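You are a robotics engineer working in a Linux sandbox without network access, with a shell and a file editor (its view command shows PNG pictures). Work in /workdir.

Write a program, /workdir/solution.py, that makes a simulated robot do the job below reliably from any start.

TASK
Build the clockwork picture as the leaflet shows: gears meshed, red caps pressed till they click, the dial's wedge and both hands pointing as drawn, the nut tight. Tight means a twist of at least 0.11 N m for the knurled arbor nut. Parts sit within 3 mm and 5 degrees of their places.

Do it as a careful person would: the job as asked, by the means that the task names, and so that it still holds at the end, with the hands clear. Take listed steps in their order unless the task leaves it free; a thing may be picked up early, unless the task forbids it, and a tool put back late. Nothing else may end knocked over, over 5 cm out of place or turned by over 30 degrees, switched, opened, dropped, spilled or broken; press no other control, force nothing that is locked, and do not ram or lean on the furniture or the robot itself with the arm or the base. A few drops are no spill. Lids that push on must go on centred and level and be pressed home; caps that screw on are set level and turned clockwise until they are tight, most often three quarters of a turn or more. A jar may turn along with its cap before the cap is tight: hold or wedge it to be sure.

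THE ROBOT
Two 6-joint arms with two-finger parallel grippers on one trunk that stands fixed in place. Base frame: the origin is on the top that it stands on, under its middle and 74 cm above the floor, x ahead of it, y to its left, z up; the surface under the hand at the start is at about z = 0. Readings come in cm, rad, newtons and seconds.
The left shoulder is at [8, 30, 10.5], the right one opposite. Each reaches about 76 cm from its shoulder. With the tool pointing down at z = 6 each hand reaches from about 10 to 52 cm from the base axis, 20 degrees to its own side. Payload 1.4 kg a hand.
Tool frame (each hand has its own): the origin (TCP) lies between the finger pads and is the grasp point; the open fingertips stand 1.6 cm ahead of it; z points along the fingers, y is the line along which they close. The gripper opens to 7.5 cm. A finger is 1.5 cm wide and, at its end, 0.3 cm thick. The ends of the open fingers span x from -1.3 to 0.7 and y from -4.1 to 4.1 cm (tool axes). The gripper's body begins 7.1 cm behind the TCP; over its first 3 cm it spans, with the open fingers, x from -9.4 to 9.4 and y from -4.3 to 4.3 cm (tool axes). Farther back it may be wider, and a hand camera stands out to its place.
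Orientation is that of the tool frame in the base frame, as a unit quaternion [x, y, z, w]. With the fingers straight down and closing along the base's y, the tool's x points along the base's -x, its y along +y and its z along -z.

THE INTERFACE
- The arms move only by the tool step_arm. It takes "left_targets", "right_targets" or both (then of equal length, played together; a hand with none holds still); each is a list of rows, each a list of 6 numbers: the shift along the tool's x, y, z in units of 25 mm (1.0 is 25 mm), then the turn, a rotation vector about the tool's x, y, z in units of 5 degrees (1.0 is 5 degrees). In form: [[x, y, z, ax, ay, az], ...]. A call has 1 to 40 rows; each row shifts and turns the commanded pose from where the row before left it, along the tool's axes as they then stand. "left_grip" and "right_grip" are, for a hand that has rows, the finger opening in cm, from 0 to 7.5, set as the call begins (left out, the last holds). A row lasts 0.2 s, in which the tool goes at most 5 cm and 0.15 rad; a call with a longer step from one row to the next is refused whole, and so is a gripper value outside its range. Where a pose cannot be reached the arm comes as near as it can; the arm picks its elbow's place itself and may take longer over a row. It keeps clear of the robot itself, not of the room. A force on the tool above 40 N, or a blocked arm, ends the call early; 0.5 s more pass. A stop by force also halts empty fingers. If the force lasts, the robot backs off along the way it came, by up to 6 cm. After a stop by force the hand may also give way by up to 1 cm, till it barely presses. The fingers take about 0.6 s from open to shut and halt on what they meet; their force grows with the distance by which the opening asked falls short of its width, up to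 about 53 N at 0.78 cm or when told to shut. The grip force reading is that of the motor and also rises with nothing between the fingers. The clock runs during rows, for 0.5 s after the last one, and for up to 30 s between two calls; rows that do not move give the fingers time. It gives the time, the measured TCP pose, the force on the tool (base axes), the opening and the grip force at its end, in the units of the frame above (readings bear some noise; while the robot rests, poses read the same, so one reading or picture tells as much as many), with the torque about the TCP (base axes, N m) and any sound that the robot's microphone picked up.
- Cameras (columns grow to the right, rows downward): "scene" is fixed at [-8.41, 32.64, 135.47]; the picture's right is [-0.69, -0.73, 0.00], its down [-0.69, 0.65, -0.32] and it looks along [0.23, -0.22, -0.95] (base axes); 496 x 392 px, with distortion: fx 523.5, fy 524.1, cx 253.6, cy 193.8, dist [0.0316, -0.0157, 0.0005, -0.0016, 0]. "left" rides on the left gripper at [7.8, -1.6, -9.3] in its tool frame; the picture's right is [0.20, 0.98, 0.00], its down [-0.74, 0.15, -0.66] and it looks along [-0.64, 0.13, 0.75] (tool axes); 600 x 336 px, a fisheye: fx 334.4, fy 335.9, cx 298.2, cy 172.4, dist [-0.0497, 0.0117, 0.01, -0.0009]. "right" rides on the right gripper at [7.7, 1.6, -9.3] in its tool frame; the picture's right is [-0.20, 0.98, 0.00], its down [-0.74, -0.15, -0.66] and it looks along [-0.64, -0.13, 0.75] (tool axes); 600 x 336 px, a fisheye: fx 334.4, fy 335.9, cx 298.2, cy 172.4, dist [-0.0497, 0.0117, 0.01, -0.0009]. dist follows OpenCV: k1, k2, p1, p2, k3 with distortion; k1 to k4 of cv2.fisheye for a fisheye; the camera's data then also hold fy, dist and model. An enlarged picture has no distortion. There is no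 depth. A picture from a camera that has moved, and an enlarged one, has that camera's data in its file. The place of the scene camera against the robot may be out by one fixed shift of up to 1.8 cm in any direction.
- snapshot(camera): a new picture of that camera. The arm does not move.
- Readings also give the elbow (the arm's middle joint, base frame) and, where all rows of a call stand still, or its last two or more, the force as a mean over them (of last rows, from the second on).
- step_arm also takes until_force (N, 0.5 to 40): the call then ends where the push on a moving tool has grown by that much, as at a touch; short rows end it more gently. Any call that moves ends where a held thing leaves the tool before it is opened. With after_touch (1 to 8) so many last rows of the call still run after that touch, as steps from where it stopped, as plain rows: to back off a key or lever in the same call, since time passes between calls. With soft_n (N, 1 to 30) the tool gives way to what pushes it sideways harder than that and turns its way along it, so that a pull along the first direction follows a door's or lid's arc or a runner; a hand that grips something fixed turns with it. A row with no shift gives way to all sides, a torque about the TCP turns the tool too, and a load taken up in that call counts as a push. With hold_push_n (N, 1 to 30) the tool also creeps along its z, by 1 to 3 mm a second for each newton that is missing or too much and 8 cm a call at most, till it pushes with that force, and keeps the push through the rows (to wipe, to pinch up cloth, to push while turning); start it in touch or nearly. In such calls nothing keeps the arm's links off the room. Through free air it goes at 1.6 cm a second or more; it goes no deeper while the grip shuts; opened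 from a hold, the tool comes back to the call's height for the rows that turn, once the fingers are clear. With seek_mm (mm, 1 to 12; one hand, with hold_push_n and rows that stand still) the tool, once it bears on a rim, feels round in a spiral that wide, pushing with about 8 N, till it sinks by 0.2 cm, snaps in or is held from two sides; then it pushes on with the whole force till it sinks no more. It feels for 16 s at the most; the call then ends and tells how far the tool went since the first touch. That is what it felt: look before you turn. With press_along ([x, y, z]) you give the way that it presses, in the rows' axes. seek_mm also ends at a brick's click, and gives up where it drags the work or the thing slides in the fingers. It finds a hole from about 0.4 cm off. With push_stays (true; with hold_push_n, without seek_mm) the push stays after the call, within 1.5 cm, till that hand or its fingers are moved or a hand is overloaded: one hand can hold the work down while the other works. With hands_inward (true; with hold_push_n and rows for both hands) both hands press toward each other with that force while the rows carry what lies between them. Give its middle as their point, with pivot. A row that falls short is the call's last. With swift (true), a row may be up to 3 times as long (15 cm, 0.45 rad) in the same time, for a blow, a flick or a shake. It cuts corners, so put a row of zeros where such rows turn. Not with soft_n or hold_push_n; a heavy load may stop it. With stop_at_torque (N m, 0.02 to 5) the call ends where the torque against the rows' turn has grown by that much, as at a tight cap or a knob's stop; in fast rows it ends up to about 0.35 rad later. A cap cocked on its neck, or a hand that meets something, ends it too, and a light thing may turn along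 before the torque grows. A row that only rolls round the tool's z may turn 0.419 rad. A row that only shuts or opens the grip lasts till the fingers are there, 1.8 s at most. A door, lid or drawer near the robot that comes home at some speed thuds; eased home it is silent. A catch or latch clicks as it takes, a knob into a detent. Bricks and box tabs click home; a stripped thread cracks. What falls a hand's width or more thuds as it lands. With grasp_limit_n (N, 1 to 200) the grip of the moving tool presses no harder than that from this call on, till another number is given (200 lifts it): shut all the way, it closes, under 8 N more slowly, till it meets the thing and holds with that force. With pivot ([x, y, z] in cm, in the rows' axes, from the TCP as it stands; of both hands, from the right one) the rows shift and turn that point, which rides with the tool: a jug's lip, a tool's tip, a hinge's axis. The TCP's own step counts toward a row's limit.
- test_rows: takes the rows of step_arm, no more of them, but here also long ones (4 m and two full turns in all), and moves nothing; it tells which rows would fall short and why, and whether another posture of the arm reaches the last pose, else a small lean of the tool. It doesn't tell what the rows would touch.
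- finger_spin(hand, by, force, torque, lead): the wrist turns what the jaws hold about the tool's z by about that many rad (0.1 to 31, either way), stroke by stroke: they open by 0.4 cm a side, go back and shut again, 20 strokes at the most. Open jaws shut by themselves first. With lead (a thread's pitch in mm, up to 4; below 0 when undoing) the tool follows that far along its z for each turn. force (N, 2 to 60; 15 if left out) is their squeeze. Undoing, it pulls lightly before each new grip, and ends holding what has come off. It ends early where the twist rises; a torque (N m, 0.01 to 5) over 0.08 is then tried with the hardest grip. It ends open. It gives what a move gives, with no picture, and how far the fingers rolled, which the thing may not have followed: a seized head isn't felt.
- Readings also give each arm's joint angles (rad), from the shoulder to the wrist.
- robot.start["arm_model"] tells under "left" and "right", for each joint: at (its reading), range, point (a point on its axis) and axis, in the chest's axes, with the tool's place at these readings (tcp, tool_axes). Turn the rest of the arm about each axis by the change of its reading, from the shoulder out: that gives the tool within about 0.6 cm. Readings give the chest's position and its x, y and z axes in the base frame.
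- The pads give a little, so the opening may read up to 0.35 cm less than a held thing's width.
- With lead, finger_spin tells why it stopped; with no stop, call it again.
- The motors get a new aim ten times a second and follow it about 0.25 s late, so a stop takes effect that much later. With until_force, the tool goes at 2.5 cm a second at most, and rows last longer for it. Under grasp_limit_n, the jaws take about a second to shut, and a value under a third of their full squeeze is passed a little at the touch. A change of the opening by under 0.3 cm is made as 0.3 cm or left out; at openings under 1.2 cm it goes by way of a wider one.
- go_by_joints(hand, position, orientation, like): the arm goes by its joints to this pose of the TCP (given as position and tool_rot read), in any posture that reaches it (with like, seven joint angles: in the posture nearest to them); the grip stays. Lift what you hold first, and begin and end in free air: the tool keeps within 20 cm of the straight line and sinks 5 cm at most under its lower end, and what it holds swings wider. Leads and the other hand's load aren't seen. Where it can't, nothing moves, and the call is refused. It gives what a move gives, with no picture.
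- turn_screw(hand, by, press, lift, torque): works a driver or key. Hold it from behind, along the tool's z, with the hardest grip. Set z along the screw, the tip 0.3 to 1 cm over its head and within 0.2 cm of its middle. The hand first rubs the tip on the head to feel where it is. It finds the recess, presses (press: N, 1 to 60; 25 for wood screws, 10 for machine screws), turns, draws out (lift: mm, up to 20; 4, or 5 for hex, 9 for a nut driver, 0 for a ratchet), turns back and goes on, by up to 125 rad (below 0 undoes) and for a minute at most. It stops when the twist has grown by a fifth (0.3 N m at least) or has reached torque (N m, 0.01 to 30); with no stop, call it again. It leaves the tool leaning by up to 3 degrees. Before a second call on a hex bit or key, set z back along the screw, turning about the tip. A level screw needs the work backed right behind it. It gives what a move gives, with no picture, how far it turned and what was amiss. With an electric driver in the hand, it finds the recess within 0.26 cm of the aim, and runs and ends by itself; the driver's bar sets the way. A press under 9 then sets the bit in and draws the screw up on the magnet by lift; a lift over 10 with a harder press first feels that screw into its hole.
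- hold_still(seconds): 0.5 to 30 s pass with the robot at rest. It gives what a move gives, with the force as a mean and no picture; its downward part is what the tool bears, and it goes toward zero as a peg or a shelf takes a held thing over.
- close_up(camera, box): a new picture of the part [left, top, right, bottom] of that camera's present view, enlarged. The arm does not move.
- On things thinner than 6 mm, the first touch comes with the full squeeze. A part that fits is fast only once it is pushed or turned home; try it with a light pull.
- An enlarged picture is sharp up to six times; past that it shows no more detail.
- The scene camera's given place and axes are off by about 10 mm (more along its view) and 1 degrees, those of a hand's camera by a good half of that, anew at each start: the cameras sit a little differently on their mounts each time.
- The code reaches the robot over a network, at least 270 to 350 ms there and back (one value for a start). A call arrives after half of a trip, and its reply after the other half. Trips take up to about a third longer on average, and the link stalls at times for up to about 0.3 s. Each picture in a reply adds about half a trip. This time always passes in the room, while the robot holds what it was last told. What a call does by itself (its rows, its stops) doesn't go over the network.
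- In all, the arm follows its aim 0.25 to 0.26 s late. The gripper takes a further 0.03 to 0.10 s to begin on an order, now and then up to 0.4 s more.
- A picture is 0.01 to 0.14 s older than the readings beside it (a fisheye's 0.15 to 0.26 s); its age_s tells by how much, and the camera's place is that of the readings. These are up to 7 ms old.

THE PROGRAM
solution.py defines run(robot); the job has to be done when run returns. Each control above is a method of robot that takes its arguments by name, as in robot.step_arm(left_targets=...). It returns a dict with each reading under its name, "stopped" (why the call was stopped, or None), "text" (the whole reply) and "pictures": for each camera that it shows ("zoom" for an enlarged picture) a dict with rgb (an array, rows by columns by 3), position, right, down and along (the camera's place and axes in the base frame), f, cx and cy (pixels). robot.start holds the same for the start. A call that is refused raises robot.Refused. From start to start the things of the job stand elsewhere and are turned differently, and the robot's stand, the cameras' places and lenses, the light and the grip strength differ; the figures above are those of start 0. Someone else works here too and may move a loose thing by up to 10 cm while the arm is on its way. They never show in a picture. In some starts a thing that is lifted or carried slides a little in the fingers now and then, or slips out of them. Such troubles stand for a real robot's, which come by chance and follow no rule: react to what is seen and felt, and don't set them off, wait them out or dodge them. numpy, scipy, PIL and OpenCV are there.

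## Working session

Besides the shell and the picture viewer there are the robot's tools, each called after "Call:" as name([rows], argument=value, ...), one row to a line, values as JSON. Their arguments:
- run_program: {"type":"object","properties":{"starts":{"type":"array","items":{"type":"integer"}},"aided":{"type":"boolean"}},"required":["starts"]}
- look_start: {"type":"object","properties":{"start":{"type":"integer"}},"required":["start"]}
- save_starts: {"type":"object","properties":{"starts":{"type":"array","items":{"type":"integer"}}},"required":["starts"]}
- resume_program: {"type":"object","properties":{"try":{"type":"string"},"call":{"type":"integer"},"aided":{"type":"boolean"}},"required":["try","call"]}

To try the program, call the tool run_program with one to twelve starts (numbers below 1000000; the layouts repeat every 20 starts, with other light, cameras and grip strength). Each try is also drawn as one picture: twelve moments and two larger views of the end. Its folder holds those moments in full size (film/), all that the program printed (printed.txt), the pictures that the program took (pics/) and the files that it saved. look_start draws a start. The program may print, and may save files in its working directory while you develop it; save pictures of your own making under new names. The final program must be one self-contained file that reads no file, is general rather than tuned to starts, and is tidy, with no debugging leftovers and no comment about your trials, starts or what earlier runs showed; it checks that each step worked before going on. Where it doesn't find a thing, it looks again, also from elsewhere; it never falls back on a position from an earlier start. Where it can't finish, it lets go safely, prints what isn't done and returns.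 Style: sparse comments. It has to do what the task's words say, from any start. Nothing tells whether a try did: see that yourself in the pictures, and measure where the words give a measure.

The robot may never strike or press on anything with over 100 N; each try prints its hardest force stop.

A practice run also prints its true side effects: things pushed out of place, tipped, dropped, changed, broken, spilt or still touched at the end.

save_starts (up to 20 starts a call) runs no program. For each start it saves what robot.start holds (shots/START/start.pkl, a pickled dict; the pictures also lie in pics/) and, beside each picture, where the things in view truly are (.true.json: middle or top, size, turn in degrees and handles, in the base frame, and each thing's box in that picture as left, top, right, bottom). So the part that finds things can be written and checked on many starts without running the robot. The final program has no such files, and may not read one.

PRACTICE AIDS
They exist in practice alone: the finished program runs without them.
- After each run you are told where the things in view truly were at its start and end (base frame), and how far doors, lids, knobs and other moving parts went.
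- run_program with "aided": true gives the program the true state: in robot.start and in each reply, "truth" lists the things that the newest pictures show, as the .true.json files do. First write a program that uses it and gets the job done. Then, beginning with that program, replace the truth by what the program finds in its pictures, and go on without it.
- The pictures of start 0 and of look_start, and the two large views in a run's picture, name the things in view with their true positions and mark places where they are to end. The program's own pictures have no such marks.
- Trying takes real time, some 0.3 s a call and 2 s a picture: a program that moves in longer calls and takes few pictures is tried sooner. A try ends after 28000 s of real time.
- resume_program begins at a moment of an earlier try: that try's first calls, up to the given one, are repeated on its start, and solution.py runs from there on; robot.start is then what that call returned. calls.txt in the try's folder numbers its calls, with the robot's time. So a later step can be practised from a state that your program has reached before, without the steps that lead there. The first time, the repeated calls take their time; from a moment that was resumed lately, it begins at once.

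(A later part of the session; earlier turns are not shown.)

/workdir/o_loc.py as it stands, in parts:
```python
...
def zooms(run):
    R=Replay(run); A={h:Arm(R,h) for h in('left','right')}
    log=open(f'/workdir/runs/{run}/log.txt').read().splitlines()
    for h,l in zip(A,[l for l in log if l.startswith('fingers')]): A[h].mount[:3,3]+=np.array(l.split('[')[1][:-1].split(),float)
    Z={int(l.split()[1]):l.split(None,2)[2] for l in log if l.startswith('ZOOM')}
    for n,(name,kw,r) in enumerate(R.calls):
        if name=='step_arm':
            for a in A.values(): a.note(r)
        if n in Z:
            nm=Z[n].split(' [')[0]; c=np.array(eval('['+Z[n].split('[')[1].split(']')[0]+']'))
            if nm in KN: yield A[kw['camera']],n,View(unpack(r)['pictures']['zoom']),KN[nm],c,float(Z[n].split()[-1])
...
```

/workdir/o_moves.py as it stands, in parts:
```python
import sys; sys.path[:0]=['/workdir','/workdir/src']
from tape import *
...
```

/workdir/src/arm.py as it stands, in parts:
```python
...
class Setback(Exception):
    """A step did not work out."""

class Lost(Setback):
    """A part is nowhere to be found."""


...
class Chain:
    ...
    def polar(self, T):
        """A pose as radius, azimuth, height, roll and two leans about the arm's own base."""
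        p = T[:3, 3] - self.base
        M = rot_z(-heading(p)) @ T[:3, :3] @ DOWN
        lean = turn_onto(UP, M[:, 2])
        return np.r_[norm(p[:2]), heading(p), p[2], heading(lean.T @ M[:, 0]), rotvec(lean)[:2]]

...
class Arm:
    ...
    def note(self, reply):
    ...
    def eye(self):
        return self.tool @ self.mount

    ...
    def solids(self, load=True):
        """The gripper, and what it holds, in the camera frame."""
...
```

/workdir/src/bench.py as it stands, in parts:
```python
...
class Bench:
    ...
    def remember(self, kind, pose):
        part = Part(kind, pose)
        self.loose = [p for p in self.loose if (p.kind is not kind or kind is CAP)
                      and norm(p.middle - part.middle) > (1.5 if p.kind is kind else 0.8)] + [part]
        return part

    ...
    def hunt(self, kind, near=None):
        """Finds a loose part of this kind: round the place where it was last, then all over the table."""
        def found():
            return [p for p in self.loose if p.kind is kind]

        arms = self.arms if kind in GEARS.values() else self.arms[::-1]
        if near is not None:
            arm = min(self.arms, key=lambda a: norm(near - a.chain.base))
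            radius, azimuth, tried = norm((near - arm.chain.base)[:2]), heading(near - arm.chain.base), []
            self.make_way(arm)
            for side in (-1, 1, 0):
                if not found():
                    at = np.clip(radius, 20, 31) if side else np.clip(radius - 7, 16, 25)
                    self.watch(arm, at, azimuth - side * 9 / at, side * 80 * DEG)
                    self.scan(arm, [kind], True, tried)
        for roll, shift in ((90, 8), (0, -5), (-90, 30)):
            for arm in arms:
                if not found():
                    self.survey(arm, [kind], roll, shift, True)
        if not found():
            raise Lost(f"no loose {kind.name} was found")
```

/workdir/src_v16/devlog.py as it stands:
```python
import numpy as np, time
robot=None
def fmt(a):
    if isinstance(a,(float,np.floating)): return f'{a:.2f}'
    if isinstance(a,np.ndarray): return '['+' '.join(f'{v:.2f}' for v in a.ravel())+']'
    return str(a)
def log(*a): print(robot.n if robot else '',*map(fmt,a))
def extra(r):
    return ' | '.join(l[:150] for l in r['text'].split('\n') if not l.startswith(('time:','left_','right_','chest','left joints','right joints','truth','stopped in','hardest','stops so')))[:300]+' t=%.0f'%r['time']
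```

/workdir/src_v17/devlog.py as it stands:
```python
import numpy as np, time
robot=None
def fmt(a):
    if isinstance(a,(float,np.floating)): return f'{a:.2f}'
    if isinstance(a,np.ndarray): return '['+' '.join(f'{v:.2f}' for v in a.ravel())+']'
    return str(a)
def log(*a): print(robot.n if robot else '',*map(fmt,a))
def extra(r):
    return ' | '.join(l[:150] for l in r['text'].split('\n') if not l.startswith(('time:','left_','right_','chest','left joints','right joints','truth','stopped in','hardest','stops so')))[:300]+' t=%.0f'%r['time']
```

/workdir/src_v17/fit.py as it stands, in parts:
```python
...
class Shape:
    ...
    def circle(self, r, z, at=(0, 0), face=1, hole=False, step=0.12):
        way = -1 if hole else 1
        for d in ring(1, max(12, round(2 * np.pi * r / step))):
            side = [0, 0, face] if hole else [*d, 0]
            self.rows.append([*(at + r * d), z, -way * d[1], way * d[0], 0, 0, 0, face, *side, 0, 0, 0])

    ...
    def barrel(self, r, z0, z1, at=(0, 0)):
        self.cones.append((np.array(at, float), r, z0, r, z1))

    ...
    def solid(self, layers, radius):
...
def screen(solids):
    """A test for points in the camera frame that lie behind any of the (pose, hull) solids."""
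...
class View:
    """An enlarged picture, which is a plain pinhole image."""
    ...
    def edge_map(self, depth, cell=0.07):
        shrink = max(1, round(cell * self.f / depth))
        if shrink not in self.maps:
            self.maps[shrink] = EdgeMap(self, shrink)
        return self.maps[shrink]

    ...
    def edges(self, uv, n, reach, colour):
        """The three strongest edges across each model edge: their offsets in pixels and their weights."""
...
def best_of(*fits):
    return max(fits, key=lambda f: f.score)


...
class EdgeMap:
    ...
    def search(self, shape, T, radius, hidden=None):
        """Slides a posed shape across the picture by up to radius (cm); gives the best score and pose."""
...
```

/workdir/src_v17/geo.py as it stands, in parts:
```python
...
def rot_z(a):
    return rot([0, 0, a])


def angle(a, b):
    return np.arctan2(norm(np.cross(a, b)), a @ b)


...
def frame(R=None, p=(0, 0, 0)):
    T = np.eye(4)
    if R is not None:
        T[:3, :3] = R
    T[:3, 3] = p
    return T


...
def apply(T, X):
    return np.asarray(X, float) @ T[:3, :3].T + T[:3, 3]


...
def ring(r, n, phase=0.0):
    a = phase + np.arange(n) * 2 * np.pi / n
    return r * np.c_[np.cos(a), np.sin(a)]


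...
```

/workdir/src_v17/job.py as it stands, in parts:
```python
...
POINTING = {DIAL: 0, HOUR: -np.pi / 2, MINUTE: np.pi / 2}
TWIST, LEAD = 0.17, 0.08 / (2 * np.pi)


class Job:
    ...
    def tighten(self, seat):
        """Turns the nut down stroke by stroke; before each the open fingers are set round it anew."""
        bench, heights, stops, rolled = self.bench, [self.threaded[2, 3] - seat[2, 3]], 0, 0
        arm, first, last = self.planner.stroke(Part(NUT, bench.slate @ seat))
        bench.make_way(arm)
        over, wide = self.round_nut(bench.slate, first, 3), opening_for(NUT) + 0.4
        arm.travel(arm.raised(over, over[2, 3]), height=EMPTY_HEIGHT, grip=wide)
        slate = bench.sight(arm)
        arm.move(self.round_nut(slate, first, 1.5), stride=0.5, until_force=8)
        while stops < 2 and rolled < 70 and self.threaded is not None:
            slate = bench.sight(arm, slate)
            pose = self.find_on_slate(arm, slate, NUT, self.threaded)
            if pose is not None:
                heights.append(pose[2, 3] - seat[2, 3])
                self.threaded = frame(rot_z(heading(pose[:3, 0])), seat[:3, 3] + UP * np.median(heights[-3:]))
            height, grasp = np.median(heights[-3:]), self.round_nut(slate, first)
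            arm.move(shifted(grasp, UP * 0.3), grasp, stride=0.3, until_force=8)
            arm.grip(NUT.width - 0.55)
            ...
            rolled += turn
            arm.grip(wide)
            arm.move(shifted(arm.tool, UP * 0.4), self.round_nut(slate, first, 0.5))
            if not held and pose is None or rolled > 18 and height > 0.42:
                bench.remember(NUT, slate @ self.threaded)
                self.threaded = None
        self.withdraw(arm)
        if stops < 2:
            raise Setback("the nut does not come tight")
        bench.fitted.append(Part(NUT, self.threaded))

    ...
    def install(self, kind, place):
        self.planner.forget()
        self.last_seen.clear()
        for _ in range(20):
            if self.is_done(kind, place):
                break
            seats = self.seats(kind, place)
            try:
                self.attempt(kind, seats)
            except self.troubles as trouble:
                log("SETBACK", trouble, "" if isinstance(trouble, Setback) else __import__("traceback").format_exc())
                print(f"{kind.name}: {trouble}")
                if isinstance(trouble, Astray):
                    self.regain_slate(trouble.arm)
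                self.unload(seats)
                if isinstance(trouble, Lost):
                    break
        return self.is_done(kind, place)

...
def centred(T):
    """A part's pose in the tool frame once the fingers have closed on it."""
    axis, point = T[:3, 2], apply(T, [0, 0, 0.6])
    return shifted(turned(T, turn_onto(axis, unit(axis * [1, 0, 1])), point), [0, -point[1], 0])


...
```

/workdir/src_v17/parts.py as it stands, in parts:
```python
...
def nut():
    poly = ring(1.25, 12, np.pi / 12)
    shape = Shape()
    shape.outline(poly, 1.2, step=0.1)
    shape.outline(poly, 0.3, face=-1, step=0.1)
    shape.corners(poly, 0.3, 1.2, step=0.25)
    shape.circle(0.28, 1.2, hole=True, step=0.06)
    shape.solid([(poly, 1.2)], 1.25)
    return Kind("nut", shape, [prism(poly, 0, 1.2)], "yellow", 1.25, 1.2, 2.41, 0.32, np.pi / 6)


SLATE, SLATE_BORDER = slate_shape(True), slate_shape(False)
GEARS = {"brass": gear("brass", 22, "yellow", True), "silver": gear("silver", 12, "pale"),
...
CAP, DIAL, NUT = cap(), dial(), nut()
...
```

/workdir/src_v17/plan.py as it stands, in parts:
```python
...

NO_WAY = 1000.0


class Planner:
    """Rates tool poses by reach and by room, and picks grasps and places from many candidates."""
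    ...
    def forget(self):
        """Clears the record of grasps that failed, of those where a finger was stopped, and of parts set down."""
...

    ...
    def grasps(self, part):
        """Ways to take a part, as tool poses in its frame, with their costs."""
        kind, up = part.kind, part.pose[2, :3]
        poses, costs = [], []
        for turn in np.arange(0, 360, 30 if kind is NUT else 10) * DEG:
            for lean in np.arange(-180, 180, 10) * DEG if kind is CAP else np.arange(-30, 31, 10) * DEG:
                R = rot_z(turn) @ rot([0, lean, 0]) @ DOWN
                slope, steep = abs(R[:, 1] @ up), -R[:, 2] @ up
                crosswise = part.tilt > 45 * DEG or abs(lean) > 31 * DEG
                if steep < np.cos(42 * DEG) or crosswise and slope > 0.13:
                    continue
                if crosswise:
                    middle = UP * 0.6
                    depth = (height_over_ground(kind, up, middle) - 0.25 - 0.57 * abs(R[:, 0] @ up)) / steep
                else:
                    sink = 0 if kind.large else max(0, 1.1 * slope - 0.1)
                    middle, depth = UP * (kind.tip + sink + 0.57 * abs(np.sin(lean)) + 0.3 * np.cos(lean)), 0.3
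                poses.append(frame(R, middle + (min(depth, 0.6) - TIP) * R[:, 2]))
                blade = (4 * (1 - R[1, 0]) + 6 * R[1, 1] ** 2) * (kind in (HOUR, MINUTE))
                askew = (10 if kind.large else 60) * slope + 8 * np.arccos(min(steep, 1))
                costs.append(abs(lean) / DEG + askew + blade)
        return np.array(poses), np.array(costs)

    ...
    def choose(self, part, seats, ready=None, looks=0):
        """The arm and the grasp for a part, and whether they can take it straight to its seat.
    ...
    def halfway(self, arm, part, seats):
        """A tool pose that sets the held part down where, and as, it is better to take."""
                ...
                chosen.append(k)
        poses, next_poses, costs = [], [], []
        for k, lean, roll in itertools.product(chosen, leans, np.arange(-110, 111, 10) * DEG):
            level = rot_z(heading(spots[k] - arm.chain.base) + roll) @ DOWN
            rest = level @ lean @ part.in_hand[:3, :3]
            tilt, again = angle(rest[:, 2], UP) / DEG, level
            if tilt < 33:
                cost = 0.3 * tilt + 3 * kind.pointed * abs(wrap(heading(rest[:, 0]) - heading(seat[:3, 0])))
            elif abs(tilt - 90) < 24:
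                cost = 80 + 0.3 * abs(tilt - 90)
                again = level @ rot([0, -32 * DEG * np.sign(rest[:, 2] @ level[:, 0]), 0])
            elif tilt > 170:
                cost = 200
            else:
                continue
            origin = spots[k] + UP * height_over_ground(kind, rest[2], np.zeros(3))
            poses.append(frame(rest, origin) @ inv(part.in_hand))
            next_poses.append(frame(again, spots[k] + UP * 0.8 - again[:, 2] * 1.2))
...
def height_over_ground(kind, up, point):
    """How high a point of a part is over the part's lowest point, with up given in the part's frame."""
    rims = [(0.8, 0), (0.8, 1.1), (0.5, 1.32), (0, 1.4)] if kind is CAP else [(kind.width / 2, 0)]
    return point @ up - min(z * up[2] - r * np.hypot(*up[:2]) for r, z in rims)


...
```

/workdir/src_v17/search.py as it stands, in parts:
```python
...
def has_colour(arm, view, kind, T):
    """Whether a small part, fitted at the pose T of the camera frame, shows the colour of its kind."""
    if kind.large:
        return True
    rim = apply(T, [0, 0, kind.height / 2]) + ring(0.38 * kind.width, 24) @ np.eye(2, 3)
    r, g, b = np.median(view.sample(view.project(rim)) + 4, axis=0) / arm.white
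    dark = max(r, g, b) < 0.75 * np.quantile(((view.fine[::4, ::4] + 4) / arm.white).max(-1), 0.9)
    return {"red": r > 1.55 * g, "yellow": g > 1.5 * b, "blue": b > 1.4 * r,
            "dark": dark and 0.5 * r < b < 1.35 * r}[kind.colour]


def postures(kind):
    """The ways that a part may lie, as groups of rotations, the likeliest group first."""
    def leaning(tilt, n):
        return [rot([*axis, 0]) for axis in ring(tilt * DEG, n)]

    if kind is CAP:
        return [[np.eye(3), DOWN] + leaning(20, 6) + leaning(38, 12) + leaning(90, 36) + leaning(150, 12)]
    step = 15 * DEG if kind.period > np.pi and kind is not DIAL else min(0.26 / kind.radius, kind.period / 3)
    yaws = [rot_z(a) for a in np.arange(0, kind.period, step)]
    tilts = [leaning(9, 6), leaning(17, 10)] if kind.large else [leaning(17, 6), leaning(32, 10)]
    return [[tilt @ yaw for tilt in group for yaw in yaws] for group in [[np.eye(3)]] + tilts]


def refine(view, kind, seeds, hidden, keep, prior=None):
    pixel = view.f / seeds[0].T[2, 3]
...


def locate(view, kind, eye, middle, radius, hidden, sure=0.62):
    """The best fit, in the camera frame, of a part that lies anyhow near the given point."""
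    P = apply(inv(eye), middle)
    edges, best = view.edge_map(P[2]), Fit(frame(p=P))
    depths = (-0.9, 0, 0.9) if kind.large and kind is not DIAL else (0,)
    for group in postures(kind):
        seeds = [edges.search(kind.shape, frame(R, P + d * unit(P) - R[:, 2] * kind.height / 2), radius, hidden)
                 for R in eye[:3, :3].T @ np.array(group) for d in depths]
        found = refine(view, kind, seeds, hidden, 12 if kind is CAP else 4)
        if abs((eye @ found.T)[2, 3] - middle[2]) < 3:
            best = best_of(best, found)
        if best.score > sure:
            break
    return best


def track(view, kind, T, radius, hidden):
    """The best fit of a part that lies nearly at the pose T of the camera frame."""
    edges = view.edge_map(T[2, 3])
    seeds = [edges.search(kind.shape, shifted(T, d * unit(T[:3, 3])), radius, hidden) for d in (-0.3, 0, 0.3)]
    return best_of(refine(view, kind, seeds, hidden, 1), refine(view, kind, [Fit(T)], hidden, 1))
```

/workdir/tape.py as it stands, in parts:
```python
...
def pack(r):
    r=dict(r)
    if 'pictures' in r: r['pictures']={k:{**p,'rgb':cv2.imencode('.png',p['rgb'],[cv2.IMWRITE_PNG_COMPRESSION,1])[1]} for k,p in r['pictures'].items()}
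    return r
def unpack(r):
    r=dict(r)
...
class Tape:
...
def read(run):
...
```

View /workdir/v/a.png

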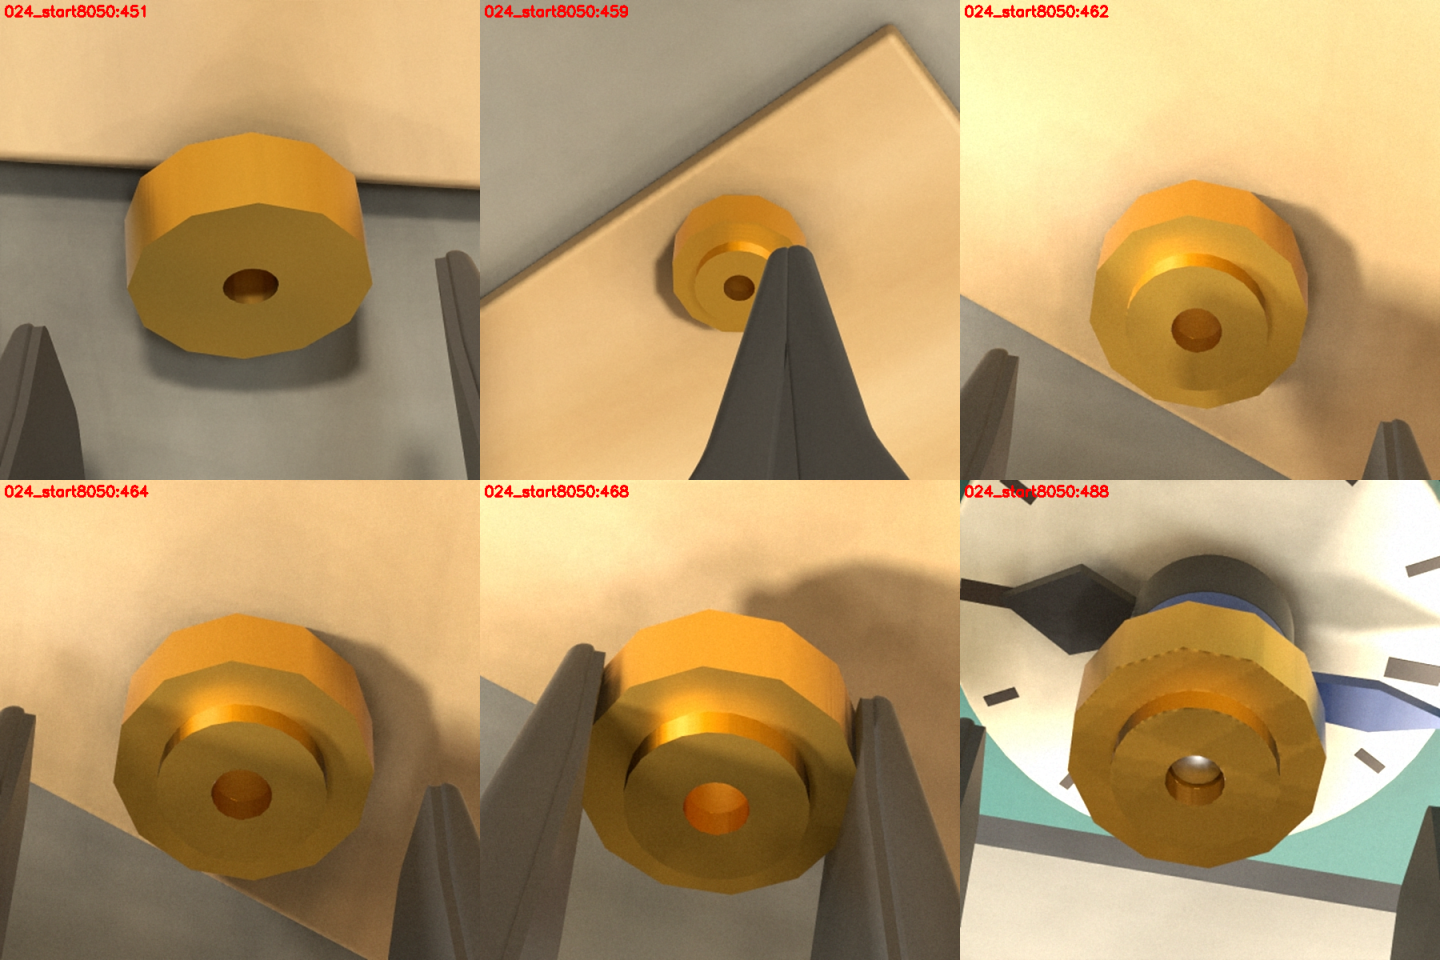

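```bash
cd /workdir && cp -r src src_v18 && python - <<'E'
p='src/parts.py'; s=open(p).read()
s=s.replace('''    shape.circle(0.28, 1.2, hole=True, step=0.06)
    shape.solid([(poly, 1.2)], 1.25)
''','''    shape.circle(0.28, 1.2, hole=True, step=0.06)
    shape.circle(0.28, 0, face=-1, hole=True, step=0.06)
    shape.circle(0.8, 0, face=-1, step=0.1)
    shape.barrel(0.8, 0, 0.3)
    shape.solid([(poly, 1.2)], 1.25)
''')
open(p,'w').write(s)
E
cat > o_nut.py <<'E'
import sys,time; sys.path[:0]=['/workdir','/workdir/src']
from tape import *
from job import *
import re,glob
def go(run,calls):
    c=read(run)
    class R: start=unpack(c[0][2])
    arms={s:Arm(R,s) for s in('left','right')}
    log=open(f'runs/{run}/log.txt').read()
    for n in calls:
        name,kw,r=c[n]; r=unpack(r); a=arms[kw['camera']]
        k=n
        while 'left_position' not in c[k][2]: k-=1
        a.note(c[k][2]); view=View(r['pictures']['zoom']); eye=a.eye
        t=[x for x in (r.get('truth') or []) if 'nut' in x['name']]
        if not t: print(n,'no truth'); continue
        mid=np.array(t[0]['middle']); hidden=screen(a.solids(False)); out=[]
        for R_ in (np.eye(3),DOWN):
            P=apply(inv(eye),mid); edges=view.edge_map(P[2])
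            P=np.array([*((view.size/2-view.c)/view.f),1])*P[2]
            seeds=[edges.search(NUT.shape,frame(Q,P-Q[:,2]*0.6),1.5,hidden) for Q in [eye[:3,:3].T@R_@rot_z(y) for y in np.arange(0,30,10)*DEG]]
            f=refine(view,NUT,seeds,hidden,3); out.append(f'{f.score:.2f}/{f.count:.0f} tilt {angle((eye@f.T)[:3,2],UP)/DEG:.0f}')
        print(run,n,out)
go('024_start8050',[449,451,459,462,464,468,488,496])
for run in sorted(glob.glob('runs/024_*')):
    run=run[5:]
    if '8050' in run: continue
    calls=[int(m) for m in re.findall(r'^(\d+) (?:look|scan) nut (?:\[.*?\] )?0\.[5-9]',open(f'runs/{run}/log.txt').read(),re.M)][:3]
    go(run,calls)
E
time timeout 500 python o_nut.py
```

```text
Traceback (most recent call last):
  File "/workdir/o_nut.py", line 24, in <module>
    go('024_start8050',[449,451,459,462,464,468,488,496])
    ~~^^^^^^^^^^^^^^^^^^^^^^^^^^^^^^^^^^^^^^^^^^^^^^^^^^^
  File "/workdir/o_nut.py", line 17, in go
    mid=np.array(t[0]['middle']); hidden=screen(a.solids(False)); out=[]
                 ~~~~^^^^^^^^^^
KeyError: 'middle'

real	0m1.488s
user	0m1.128s
sys	0m0.481s
```

```bash
cd /workdir && cat truth.py | head -30; python - <<'E'
import sys; sys.path[:0]=['/workdir']
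from tape import *
c=read('024_start8055'); print([x for x in c[0][2]['truth'] if 'nut' in x['name']])
E
```

```text
import json,pickle
def things(s):
    T={}
    for c in ['scene','left','right']:
        for t in json.load(open(f'/workdir/shots/{s}/pics/000_{c}.true.json'))['things']:
            k=(t['name'],tuple(t['centre']))
            if k not in T: T[k]=t
    return list(T.values())
[{'name': 'blue minute hand', 'centre': [28.2, -22.0, 1.1], 'size': [1.8, 3.6, 0.9], 'yaw': -23.0, 'tilt': 0, 'foot_top_z': [0.6, 1.5]}, {'name': 'knurled arbor nut', 'centre': [33.0, -26.1, 1.2], 'size': [2.5, 2.5, 1.2], 'yaw': 17.0, 'tilt': 0, 'foot_top_z': [0.6, 1.8]}]
```

```bash
cd /workdir && sed -i "s/if 'nut' in x\['name'\]/if 'arbor nut' in x['name']/; s/t\[0\]\['middle'\]/t[0]['centre']/" o_nut.py && time timeout 500 python o_nut.py
```

```text
024_start8050 449 ['0.21/28 tilt 4', '0.17/33 tilt 178']
024_start8050 451 ['0.19/27 tilt 3', '0.17/34 tilt 177']
024_start8050 459 ['0.58/58 tilt 2', '0.69/88 tilt 178']
024_start8050 462 ['0.70/104 tilt 3', '0.74/153 tilt 177']
024_start8050 464 ['0.66/93 tilt 3', '0.69/138 tilt 177']
024_start8050 468 ['0.57/74 tilt 3', '0.66/108 tilt 177']
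024_start8050 488 ['0.69/99 tilt 3', '0.70/141 tilt 177']
024_start8050 496 ['0.64/84 tilt 3', '0.77/145 tilt 178']
024_start8040 43 ['0.81/121 tilt 9', '0.46/96 tilt 171']
024_start8040 427 ['0.85/119 tilt 7', '0.27/53 tilt 172']
024_start8040 429 ['0.85/126 tilt 7', '0.23/45 tilt 171']
024_start8041 44 ['0.84/125 tilt 4', '0.47/98 tilt 176']
024_start8041 433 ['0.87/121 tilt 4', '0.48/95 tilt 176']
024_start8041 435 ['0.84/115 tilt 4', '0.47/89 tilt 176']
024_start8044 47 ['0.84/125 tilt 3', '0.47/97 tilt 177']
024_start8044 481 ['0.82/115 tilt 4', '0.45/90 tilt 176']
024_start8044 483 ['0.76/106 tilt 4', '0.43/86 tilt 176']
024_start8046 45 ['0.81/120 tilt 3', '0.50/104 tilt 177']
024_start8046 399 ['0.80/113 tilt 3', '0.45/88 tilt 177']
024_start8046 401 ['0.81/116 tilt 3', '0.47/94 tilt 177']
024_start8047 49 ['0.83/124 tilt 3', '0.48/98 tilt 177']
024_start8047 455 ['0.81/120 tilt 2', '0.46/96 tilt 178']
024_start8047 457 ['0.78/116 tilt 2', '0.44/92 tilt 178']
024_start8049 49 ['0.73/28 tilt 4', '0.62/28 tilt 176']
024_start8049 424 ['0.85/127 tilt 4', '0.49/102 tilt 176']
024_start8049 426 ['0.85/127 tilt 4', '0.51/105 tilt 176']
024_start8053 45 ['0.76/114 tilt 1', '0.36/74 tilt 173']
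024_start8053 437 ['0.76/107 tilt 1', '0.41/82 tilt 179']
024_start8053 439 ['0.80/112 tilt 1', '0.46/91 tilt 179']
024_start8054 49 ['0.23/26 tilt 5', '0.20/27 tilt 175']
024_start8054 498 ['0.22/32 tilt 4', '0.18/36 tilt 176']
024_start8054 500 ['0.19/29 tilt 1', '0.18/38 tilt 178']
024_start8055 48 ['0.70/47 tilt 1', '0.57/47 tilt 179']
024_start8055 387 ['0.84/125 tilt 1', '0.48/100 tilt 179']
024_start8055 389 ['0.84/124 tilt 0', '0.49/101 tilt 180']
024_start8056 46 ['0.80/119 tilt 3', '0.47/98 tilt 177']
024_start8056 407 ['0.86/128 tilt 3', '0.19/40 tilt 174']
024_start8056 409 ['0.86/128 tilt 3', '0.21/43 tilt 174']
024_start8059 41 ['0.83/123 tilt 2', '0.36/71 tilt 172']
024_start8059 422 ['0.76/113 tilt 1', '0.44/90 tilt 179']
024_start8059 424 ['0.82/122 tilt 2', '0.49/102 tilt 178']
real	0m8.360s
user	0m7.015s
sys	0m1.397s
```

```bash
cd /workdir && python - <<'E'
def sub(p,*pairs):
    s=open(p).read()
    for a,b in pairs:
        assert s.count(a)>=1,(p,a)
        s=s.replace(a,b)
    open(p,'w').write(s)
sub('src/search.py',
('''ring(0.38 * kind.width, 24)''','''ring(min(0.38 * kind.width, 0.69), 24)'''),
('''    return [[tilt @ yaw for tilt in group for yaw in yaws] for group in [[np.eye(3)]] + tilts]
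''','''    groups = [[tilt @ yaw for tilt in group for yaw in yaws] for group in [[np.eye(3)]] + tilts]
    on_edge = [rot_z(a) @ rot([np.pi / 2, 0, 0]) for a in np.arange(0, 360, 10) * DEG]
    return groups + [on_edge] * (kind is NUT)
'''),
('''def locate(view''','''def either_side(view, kind, found, hidden):
    """The nut's body fits either way up; its collar tells which is right."""
    if kind is not NUT:
        return found
    other = refine(view, kind, [Fit(found.T @ frame(DOWN, 1.5 * UP))], hidden, 1)
    return max(found, other, key=lambda f: f.score * f.count)


def locate(view'''),
('''        if best.score > sure:
            break
    return best
''','''        if best.score > sure:
            break
    return either_side(view, kind, best, hidden)
'''),
('''    return best_of(refine(view, kind, seeds, hidden, 1), refine(view, kind, [Fit(T)], hidden, 1))
''','''    found = best_of(refine(view, kind, seeds, hidden, 1), refine(view, kind, [Fit(T)], hidden, 1))
    return either_side(view, kind, found, hidden)
'''))
sub('src/plan.py',
('''            for lean in np.arange(-180, 180, 10) * DEG if kind is CAP else np.arange(-30, 31, 10) * DEG:
''','''            for lean in (np.arange(-180, 180, 10) if kind in RIMS else np.arange(-30, 31, 10)) * DEG:
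'''),
('''                    middle = UP * 0.6
''','''                    middle = UP * (0.6 if kind is CAP else 0.75)
'''),
('''            elif abs(tilt - 90) < 24:
''','''            elif abs(tilt - 90) < (24 if kind is CAP else 14):
'''),
('''    rims = [(0.8, 0), (0.8, 1.1), (0.5, 1.32), (0, 1.4)] if kind is CAP else [(kind.width / 2, 0)]
    return point @ up - min(z * up[2] - r * np.hypot(*up[:2]) for r, z in rims)
''','''    return point @ up - min(z * up[2] - r * np.hypot(*up[:2]) for r, z in RIMS.get(kind, [(kind.width / 2, 0)]))
'''),
('''NO_WAY = 1000.0
''','''NO_WAY = 1000.0
# The parts that may lie on their side or upside down, with the radii and heights of the rims that they can rest on.
RIMS = {CAP: [(0.8, 0), (0.8, 1.1), (0.5, 1.32), (0, 1.4)], NUT: [(0.8, 0), (1.21, 0.3), (1.21, 1.2)]}
'''))
sub('src/arm.py',('''class Lost(Setback):
    """A part is nowhere to be found."""
''','''class Hopeless(Setback):
    """It is of no use to try again."""
'''))
sub('src/bench.py',('raise Lost(','raise Hopeless('))
sub('src/job.py',('''                if isinstance(trouble, Lost):
''','''                if isinstance(trouble, Hopeless) or max(arm.reply["time"] for arm in self.bench.arms) > TIME_LIMIT:
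'''),
('''TWIST, LEAD = 0.17, 0.08 / (2 * np.pi)
''','''TWIST, LEAD, MOST_ROLL = 0.17, 0.08 / (2 * np.pi), 90
TIME_LIMIT = 2400
'''),
('rolled < 70 and','rolled < MOST_ROLL and'),
('''            raise Setback("the nut does not come tight")
''','''            raise (Setback if self.threaded is None else Hopeless)("the nut does not come tight")
'''))
E
grep -n "Lost" src/*.py; grep -c "roll " runs/024_*/log.txt; grep -h "^[0-9]* roll" runs/024_start8041/log.txt | cut -c1-100; cat > o_nut2.py <<'E'
import sys,time; sys.path[:0]=['/workdir','/workdir/src']
from tape import *
from job import *
import re,glob
def go(run,calls):
    c=read(run)
    class R: start=unpack(c[0][2])
    arms={s:Arm(R,s) for s in('left','right')}
    out=[]
    for n in calls:
        name,kw,r=c[n]; r=unpack(r); a=arms[kw['camera']]
        k=n
        while 'left_position' not in c[k][2]: k-=1
        a.note(c[k][2]); view=View(r['pictures']['zoom']); eye=a.eye
        t=[x for x in (r.get('truth') or []) if 'arbor nut' in x['name']]
        if not t: continue
        mid=np.array(t[0]['centre']); hidden=screen(a.solids(False))
        P=apply(inv(eye),mid); P=np.array([*((view.size/2-view.c)/view.f),1])*P[2]
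        f=locate(view,NUT,eye,apply(eye,P),1.5,hidden,0.7); out.append(f'{n}:{f.score:.2f}/{f.count:.0f}/{angle((eye@f.T)[:3,2],UP)/DEG:.0f}')
    print(run,*out)
go('024_start8050',[449,451,455,459,462,464,468,488,496])
for run in sorted(glob.glob('runs/024_*')):
    run=run[5:]
    if '8050' in run: continue
    calls=[int(m) for m in re.findall(r'^(\d+) (?:look|scan|load|on slate) nut (?:\[.*?\] )?0\.[5-9]',open(f'runs/{run}/log.txt').read(),re.M)][:20]
    go(run,calls)
E
time timeout 500 python o_nut2.py
```

```text
runs/024_start8040/log.txt:12
runs/024_start8041/log.txt:11
runs/024_start8044/log.txt:12
runs/024_start8046/log.txt:11
runs/024_start8047/log.txt:11
runs/024_start8049/log.txt:12
runs/024_start8050/log.txt:362
runs/024_start8053/log.txt:50
runs/024_start8054/log.txt:11
runs/024_start8055/log.txt:26
runs/024_start8056/log.txt:12
runs/024_start8059/log.txt:12
462 roll 4.07 4.07 miss [-0.10 0.01 0.12] [-2.94 -0.35 6.40] snap
471 roll 4.06 4.06 miss [-0.08 -0.06 0.13] [-0.37 -0.63 5.60] snap
479 roll 3.77 3.76 miss [-0.00 0.06 0.05] [0.00 0.50 7.70] snap
488 roll 4.12 4.11 miss [0.06 0.00 0.06] [-1.36 0.78 2.76] snap
496 roll 3.81 3.80 miss [-0.10 -0.01 0.09] [-1.60 0.90 4.60] snap
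505 roll 4.08 4.08 miss [-0.04 0.02 0.09] [-1.65 -1.09 5.14] snap
513 roll 3.77 3.76 miss [0.02 0.02 0.11] [-0.60 -0.40 6.70] snap
522 roll 4.09 4.09 miss [-0.03 -0.13 0.09] [0.39 -0.45 6.25] snap
530 roll 3.78 3.78 miss [0.10 -0.02 0.09] [0.00 -1.80 3.50] snap
538 roll 4.07 2.49 miss [-0.08 -0.14 0.09] [-0.10 0.50 -0.10] snap
545 roll 3.81 0.10 miss [-0.19 -0.04 0.06] [1.30 -0.50 1.50] snap
024_start8050 449:0.85/126/37 451:0.85/127/37 455:0.84/101/37 459:0.69/89/178 462:0.74/153/177 464:0.69/138/177 468:0.66/109/177 488:0.70/141/177 496:0.76/144/178
024_start8040 43:0.81/121/9 427:0.85/119/7 429:0.85/126/7 433:0.72/91/6 436:0.73/93/3 439:0.71/90/3 442:0.75/96/3 450:0.84/124/4 458:0.84/125/4 465:0.84/125/4 472:0.82/122/4 479:0.84/125/4 486:0.84/125/4 493:0.82/123/4 500:0.83/124/4 507:0.84/125/4 514:0.82/122/4 521:0.83/124/4 528:0.83/124/4
024_start8041 44:0.84/125/4 433:0.87/121/4 435:0.84/115/4 440:0.66/80/4 443:0.65/78/1 446:0.65/79/4 449:0.66/80/4 458:0.81/120/3 467:0.83/124/3 476:0.84/125/3 484:0.81/120/3 493:0.82/122/3 501:0.81/120/3 510:0.83/123/3 518:0.79/117/3 527:0.81/121/3 535:0.78/117/3 542:0.81/120/3
024_start8044 47:0.84/125/3 481:0.82/115/4 483:0.76/106/4 487:0.73/89/4 490:0.72/88/4 493:0.73/89/4 496:0.78/95/4 504:0.73/102/5 512:0.86/128/5 519:0.81/114/5 526:0.82/123/5 533:0.85/126/5 540:0.78/110/5 547:0.83/124/5 554:0.82/122/5 561:0.79/111/5 568:0.82/122/5 575:0.79/118/5 582:0.79/110/5
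024_start8046 45:0.81/120/3 399:0.80/113/3 401:0.81/116/3 405:0.72/90/3 409:0.70/91/2 412:0.70/88/3 415:0.76/96/3 424:0.83/124/4 432:0.85/127/4 439:0.86/128/4 446:0.82/114/4 454:0.85/126/4 461:0.83/124/4 469:0.86/128/4 476:0.84/125/4 484:0.84/125/4 491:0.85/126/4 498:0.84/126/4
024_start8047 49:0.83/124/3 455:0.81/120/2 457:0.78/116/2 461:0.73/90/1 464:0.69/85/1 467:0.72/88/2 470:0.70/86/2 478:0.84/126/2 486:0.79/118/2 494:0.81/121/2 501:0.81/113/2 509:0.84/125/2 516:0.81/113/2 524:0.83/123/2 531:0.80/113/2 539:0.82/123/2 546:0.80/111/2 553:0.81/121/2
024_start8049 49:0.73/28/4 424:0.85/127/4 426:0.85/127/4 430:0.75/81/3 433:0.72/77/2 436:0.75/81/3 439:0.77/83/3 448:0.82/115/6 456:0.86/129/6 463:0.85/127/7 470:0.87/129/6 477:0.84/125/6 484:0.85/125/7 491:0.87/129/6 498:0.85/126/7 505:0.83/117/6 512:0.85/127/7 519:0.83/123/6 526:0.83/124/7
024_start8053 45:0.76/114/1 437:0.76/107/1 439:0.80/112/1 443:0.81/100/1 446:0.79/97/1 453:0.89/133/1 455:0.88/125/1 459:0.80/104/3 462:0.76/99/2 465:0.78/101/1 468:0.80/103/1 476:0.79/112/1 483:0.82/106/1 490:0.82/117/1 497:0.84/126/1 504:0.80/115/1 511:0.83/124/1 518:0.81/120/1 525:0.84/126/1 532:0.81/121/1
024_start8054 49:0.81/71/26 498:0.82/122/24 500:0.81/121/24 504:0.75/83/23 507:0.74/82/4 514:0.82/122/5 516:0.82/122/5 520:0.76/87/6 523:0.75/85/4 526:0.74/85/4 529:0.46/53/5 537:0.28/40/12 546:0.85/127/4 555:0.87/129/4 563:0.84/117/4 572:0.88/131/4 580:0.84/125/4 589:0.86/128/4 597:0.81/121/4 606:0.86/127/4
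024_start8055 48:0.70/47/1 387:0.84/125/1 389:0.84/124/0 393:0.74/85/1 396:0.70/82/0 399:0.67/78/1 402:0.73/85/1 411:0.87/130/2 418:0.83/116/1 425:0.85/126/1 432:0.84/125/1 439:0.84/125/1 446:0.85/127/1 453:0.84/125/1 460:0.84/126/1 467:0.84/126/1 474:0.85/126/1 481:0.84/125/1 488:0.82/123/1 495:0.83/123/1
024_start8056 46:0.80/119/3 407:0.86/128/3 409:0.86/128/3 413:0.79/86/3 416:0.28/32/3 419:0.39/58/177 422:0.26/27/41 425:0.50/54/2 433:0.88/131/3 440:0.86/129/3 447:0.83/123/3 454:0.87/130/3 461:0.86/128/3 468:0.83/124/3 475:0.84/125/3 483:0.83/124/3 490:0.50/103/177 497:0.84/125/3 504:0.80/119/3 511:0.23/32/22
024_start8059 41:0.83/123/2 422:0.76/113/1 424:0.82/122/2 428:0.77/94/2 431:0.75/93/1 434:0.73/90/1 437:0.76/93/1 445:0.80/119/1 453:0.87/129/1 460:0.84/125/1 467:0.84/125/1 474:0.87/129/1 481:0.82/122/1 489:0.87/129/1 496:0.81/120/1 503:0.81/121/1 510:0.85/126/1 517:0.80/119/1 524:0.85/126/1
real	0m29.111s
user	0m28.121s
sys	0m0.975s
```

```bash
cd /workdir && for s in 8053 8055; do grep -h "^[0-9]* \(roll\|stroke\|PECK nut\|choose nut\)" runs/024_start$s/log.txt | cut -c1-110 | (head -12; echo ...; tail -4); grep -h "on slate nut" runs/024_start$s/log.txt | awk '{printf "%s ", $9}' ; echo; done; grep -h "^\(41[3-9]\|42[0-5]\|490\|511\) \(load\|on slate\|unmoved\)" runs/024_start8056/log.txt | cut -c1-120;  grep -h "^[0-9]* stroke" runs/02[02]_start*/log.txt
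```

```text
434 choose nut [(95, 'l', False), (61, 'r', False), (72, 'r', True)]
437 choose nut [(104, 'l', False), (60, 'r', False), (71, 'r', True)]
450 choose nut [(85, 'l', False), (20, 'l', True), (72, 'r', False), (71, 'r', True)]
453 choose nut [(87, 'l', False), (22, 'l', True), (81, 'r', False), (79, 'r', True)]
468 PECK nut 0 [0.04 0.00 0.49] 
471 stroke 1.78 left -101.72 -156.72
479 roll 0.61 0.60 miss [-0.02 -0.00 -0.06] [-0.40 -0.70 0.40] 
486 roll 1.05 1.04 miss [0.11 -0.05 -0.03] [-1.60 1.40 0.20] 
493 roll 0.95 0.95 miss [0.15 -0.08 -0.01] [-0.60 2.10 0.10] 
500 roll 0.66 0.66 miss [0.15 -0.07 -0.03] [2.40 -2.50 2.70] 
507 roll 0.93 0.93 miss [0.09 -0.11 -0.02] [-2.20 3.40 0.80] 
514 roll 0.65 0.65 miss [0.13 -0.06 -0.00] [1.30 -0.60 0.90] 
...
3.19] 3.18] 3.18] 3.17] 3.15] 3.26] 3.14] 3.12] 3.11] 3.10] 3.10] 3.09] 3.06] 3.07] 3.05] 3.04] 3.05] 3.03] 3.02] 2.99] 3.00] 2.98] 2.98] 2.96] 2.95] 2.95] 2.94] 2.91] 2.90] 2.89] 2.90] 2.87] 2.88] 2.84] 2.84] 2.84] 2.82] 2.83] 2.82] 2.80] 2.80] 2.78] 2.76] 2.75] 2.73] 2.75] 2.73] 2.72] 2.73] 2.71] 
385 choose nut [(60, 'r', False), (6, 'r', True)]
387 choose nut [(60, 'r', False), (6, 'r', True)]
402 PECK nut 0 [-0.05 -0.00 0.48] snap
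405 stroke 0.98 right 158.30 48.30
414 roll 1.55 1.54 miss [0.06 -0.06 0.01] [-3.10 -3.60 -0.30] snap
421 roll 1.70 1.68 miss [-0.01 -0.06 -0.01] [-4.40 -2.80 -0.30] snap
428 roll 1.70 1.69 miss [0.02 0.05 0.02] [-3.70 -2.10 0.50] snap
435 roll 1.73 1.72 miss [0.11 -0.08 -0.02] [-3.30 -1.80 -0.40] snap
442 roll 1.71 1.69 miss [0.03 0.03 0.02] [-0.90 -0.80 -0.50] snap
449 roll 1.74 1.72 miss [0.04 0.03 0.01] [-2.90 -2.30 0.10] snap
456 roll 1.72 1.71 miss [0.04 0.03 0.01] [-3.10 -2.80 0.20] snap
463 roll 1.70 1.68 miss [0.00 -0.10 0.03] [2.30 2.30 3.10] snap
...
3.20] 3.16] 3.15] 3.13] 3.09] 3.07] 3.07] 3.03] 3.01] 2.99] 2.97] 2.96] 2.93] 2.91] 2.89] 2.88] 2.85] 2.83] 2.82] 2.80] 2.78] 2.76] 2.73] 2.71] 2.70] 2.69] 
413 load nut 0.85 102.63 [-0.01 -0.01 1.95] d [0.01 -0.01 -0.01] [-0.11 -0.03 0.05] axis [-0.07 -0.11]
416 load nut 0.81 98.39 [-0.02 -0.01 1.97] d [-0.01 -0.00 0.02] [0.03 -0.02 -0.03] axis [-0.05 -0.08]
419 load nut 0.80 96.61 [-0.01 -0.01 1.95] d [0.01 0.00 -0.02] [-0.02 0.01 -0.13] axis [-0.06 -0.10]
422 load nut 0.81 97.55 [-0.02 -0.01 1.97] d [-0.01 -0.00 0.02] [0.02 0.03 0.06] axis [-0.09 -0.08]
425 load nut 0.86 104.16 [0.00 -0.01 1.95] d [0.02 0.00 -0.02] [0.01 0.18 0.03] axis [-0.27 -0.07]
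490 on slate nut 0.82 122.02 [9.21 4.32 2.79] [-0.02 0.01 -0.10] [0.03 0.21 -6.05]
511 on slate nut 0.80 118.46 [9.21 4.32 2.70] [0.00 -0.03 -0.02] [-0.27 -0.02 -3.64]
470 stroke 0.29 left 79.59 -150.41
426 stroke 0.22 left 56.06 -173.94
451 stroke 0.24 left 90.67 -134.33
523 stroke 0.40 left 78.33 -156.67
463 stroke 0.22 right 151.94 -73.06
440 stroke 0.22 left 54.62 -180.38
489 stroke 0.22 right 169.39 -55.61
358 stroke 0.22 left 68.04 -161.96
858 stroke 0.26 right 162.57 -62.43
420 stroke 0.22 left 76.19 -153.81
596 stroke 1.40 left -78.52 -153.52
```

```bash
cd /workdir && python - <<'E'
p='src/search.py'; s=open(p).read()
a='''    if kind is not NUT:
        return found
    other = refine(view, kind, [Fit(found.T @ frame(DOWN, 1.5 * UP))], hidden, 1)
    return max(found, other, key=lambda f: f.score * f.count)
'''
b='''    fits = [found]
    for _ in range(2 if kind is NUT else 0):
        fits.append(refine(view, kind, [Fit(fits[-1].T @ frame(DOWN, 1.5 * UP))], hidden, 1))
    return max(fits, key=lambda f: f.score * f.count)
'''
assert a in s
open(p,'w').write(s.replace(a,b))
E
cat > stub_flip.py <<'E'
import sys,os; sys.path[:0]=['/workdir','/workdir/src']
from tape import Tape
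import devlog, job, search, numpy as np
def run(robot):
    sys.stdout=open('log.txt','w',buffering=1)
    import shutil; shutil.copytree('/workdir/src','src',dirs_exist_ok=True,ignore=shutil.ignore_patterns('__pycache__'))
    devlog.robot=robot=Tape(robot)
    job.STEPS=[s for s in job.STEPS if s[0] is job.NUT]
    job.KINDS[:5]=[]
    job.TIME_LIMIT=520
    true_side=search.either_side; state={'inv':True}
    def es(view,kind,found,hidden):
        f=true_side(view,kind,found,hidden)
        return search.Fit(f.T@search.frame(search.DOWN,1.5*search.UP),f.score,f.count) if state['inv'] and kind is job.NUT else f
    search.either_side=es
    attempt=job.Job.attempt
    def att(self,kind,seats):
        nuts=[p for p in self.bench.loose if p.kind is kind]
        if state['inv'] and nuts and nuts[0].tilt<0.5:
            state['inv']=False; self.last_seen[kind]=nuts[0].middle; self.bench.loose.remove(nuts[0]); self.planner.forget(); devlog.log('NOW FLIPPED')
        return attempt(self,kind,seats)
    job.Job.attempt=att
    def done(self,seat): raise job.Hopeless('END: on the arbor %s'%self.threaded[:3,3])
    job.Job.tighten=done
    job.run(robot)
E
cp stub_flip.py solution.py; timeout 300 python o_nut2.py | grep "8050\|8056\|8054"; python - <<'E'
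import sys,time; sys.path[:0]=['/workdir','/workdir/src']
from tape import *
from job import *
c=read('024_start8055')
class R: start=unpack(c[0][2]); Refused=Exception
j=Job(R); b=j.bench; b.slate=frame(rot_z(0),[31,10,1.6])
b.floor={(x,y):5.0 for x in range(15,45) for y in range(-35,-5)}
seats=j.seats(NUT,STEPS[-1][1])
for pose in (frame(rot_z(.3)@DOWN,[33,-26,1.8]),frame(rot_z(1.3)@rot([np.pi/2,0,0]),[28,-20,1.8])):
    part=b.remember(NUT,pose); t=time.time()
    arm,hold,direct=j.planner.choose(part,seats); g=pose@hold
    print(arm.side,direct,arm.chain.polar(g).round(2),'tip',apply(g,[[0.55,0,1.6],[-0.57,0,1.6]])[:,2],time.time()-t)
    part.in_hand=centred(inv(g)@pose); b.loose.remove(part)
    T=j.planner.halfway(arm,part,seats); P=T@part.in_hand
    print('  set',arm.chain.polar(T).round(2),'tilt',angle(P[:3,2],UP)/DEG,'tip',apply(T,[[0.55,0,1.6],[-0.57,0,1.6]])[:,2], 'x,y up',P[2,:2].round(2))
E
```

```text
024_start8050 449:0.85/126/37 451:0.85/127/37 455:0.84/101/37 459:0.69/89/178 462:0.74/153/177 464:0.69/138/177 468:0.66/109/177 488:0.70/141/177 496:0.76/144/178
024_start8054 49:0.81/71/26 498:0.82/122/24 500:0.81/121/24 504:0.75/83/23 507:0.73/83/4 514:0.82/122/5 516:0.82/122/5 520:0.76/87/6 523:0.75/85/4 526:0.74/85/4 529:0.77/87/4 537:0.86/128/4 546:0.85/127/4 555:0.87/129/4 563:0.84/117/4 572:0.88/131/4 580:0.84/125/4 589:0.86/128/4 597:0.81/121/4 606:0.86/127/4
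024_start8056 46:0.80/119/3 407:0.86/128/3 409:0.86/128/3 413:0.79/86/3 416:0.73/80/4 419:0.73/79/3 422:0.27/27/41 425:0.81/87/3 433:0.88/131/3 440:0.86/129/3 447:0.83/123/3 454:0.87/130/3 461:0.86/128/3 468:0.83/124/3 475:0.84/125/3 483:0.83/124/3 490:0.82/122/3 497:0.84/125/3 504:0.80/119/3 511:0.23/32/22
 choose nut [(213, 'r', False)]
right False [26.19  0.16  2.44 -0.39 -0.26 -0.65] tip [0.86285575 1.58277788] 0.030524253845214844
 halfway 140.00 893 84.98 [23.15 0.03 2.66 -1.20 0.65 0.25]
  set [23.15  0.03  2.66 -1.2   0.65  0.25] tilt 100.0 tip [1.78968118 1.06975906] x,y up [0.85 0.49]
 choose nut [(240, 'l', False), (127, 'r', False)]
right False [25.11  0.39  2.67 -0.67  0.32  0.41] tip [1.55538476 0.99538476] 0.03329944610595703
 halfway 60.00 893 8.10 [22.80 0.61 1.84 -0.71 -0.40 -0.47]
  set [22.8   0.61  1.84 -0.71 -0.4  -0.47] tilt 24.999999999999996 tip [0.21086718 0.85327279] x,y up [0.   0.42]
```

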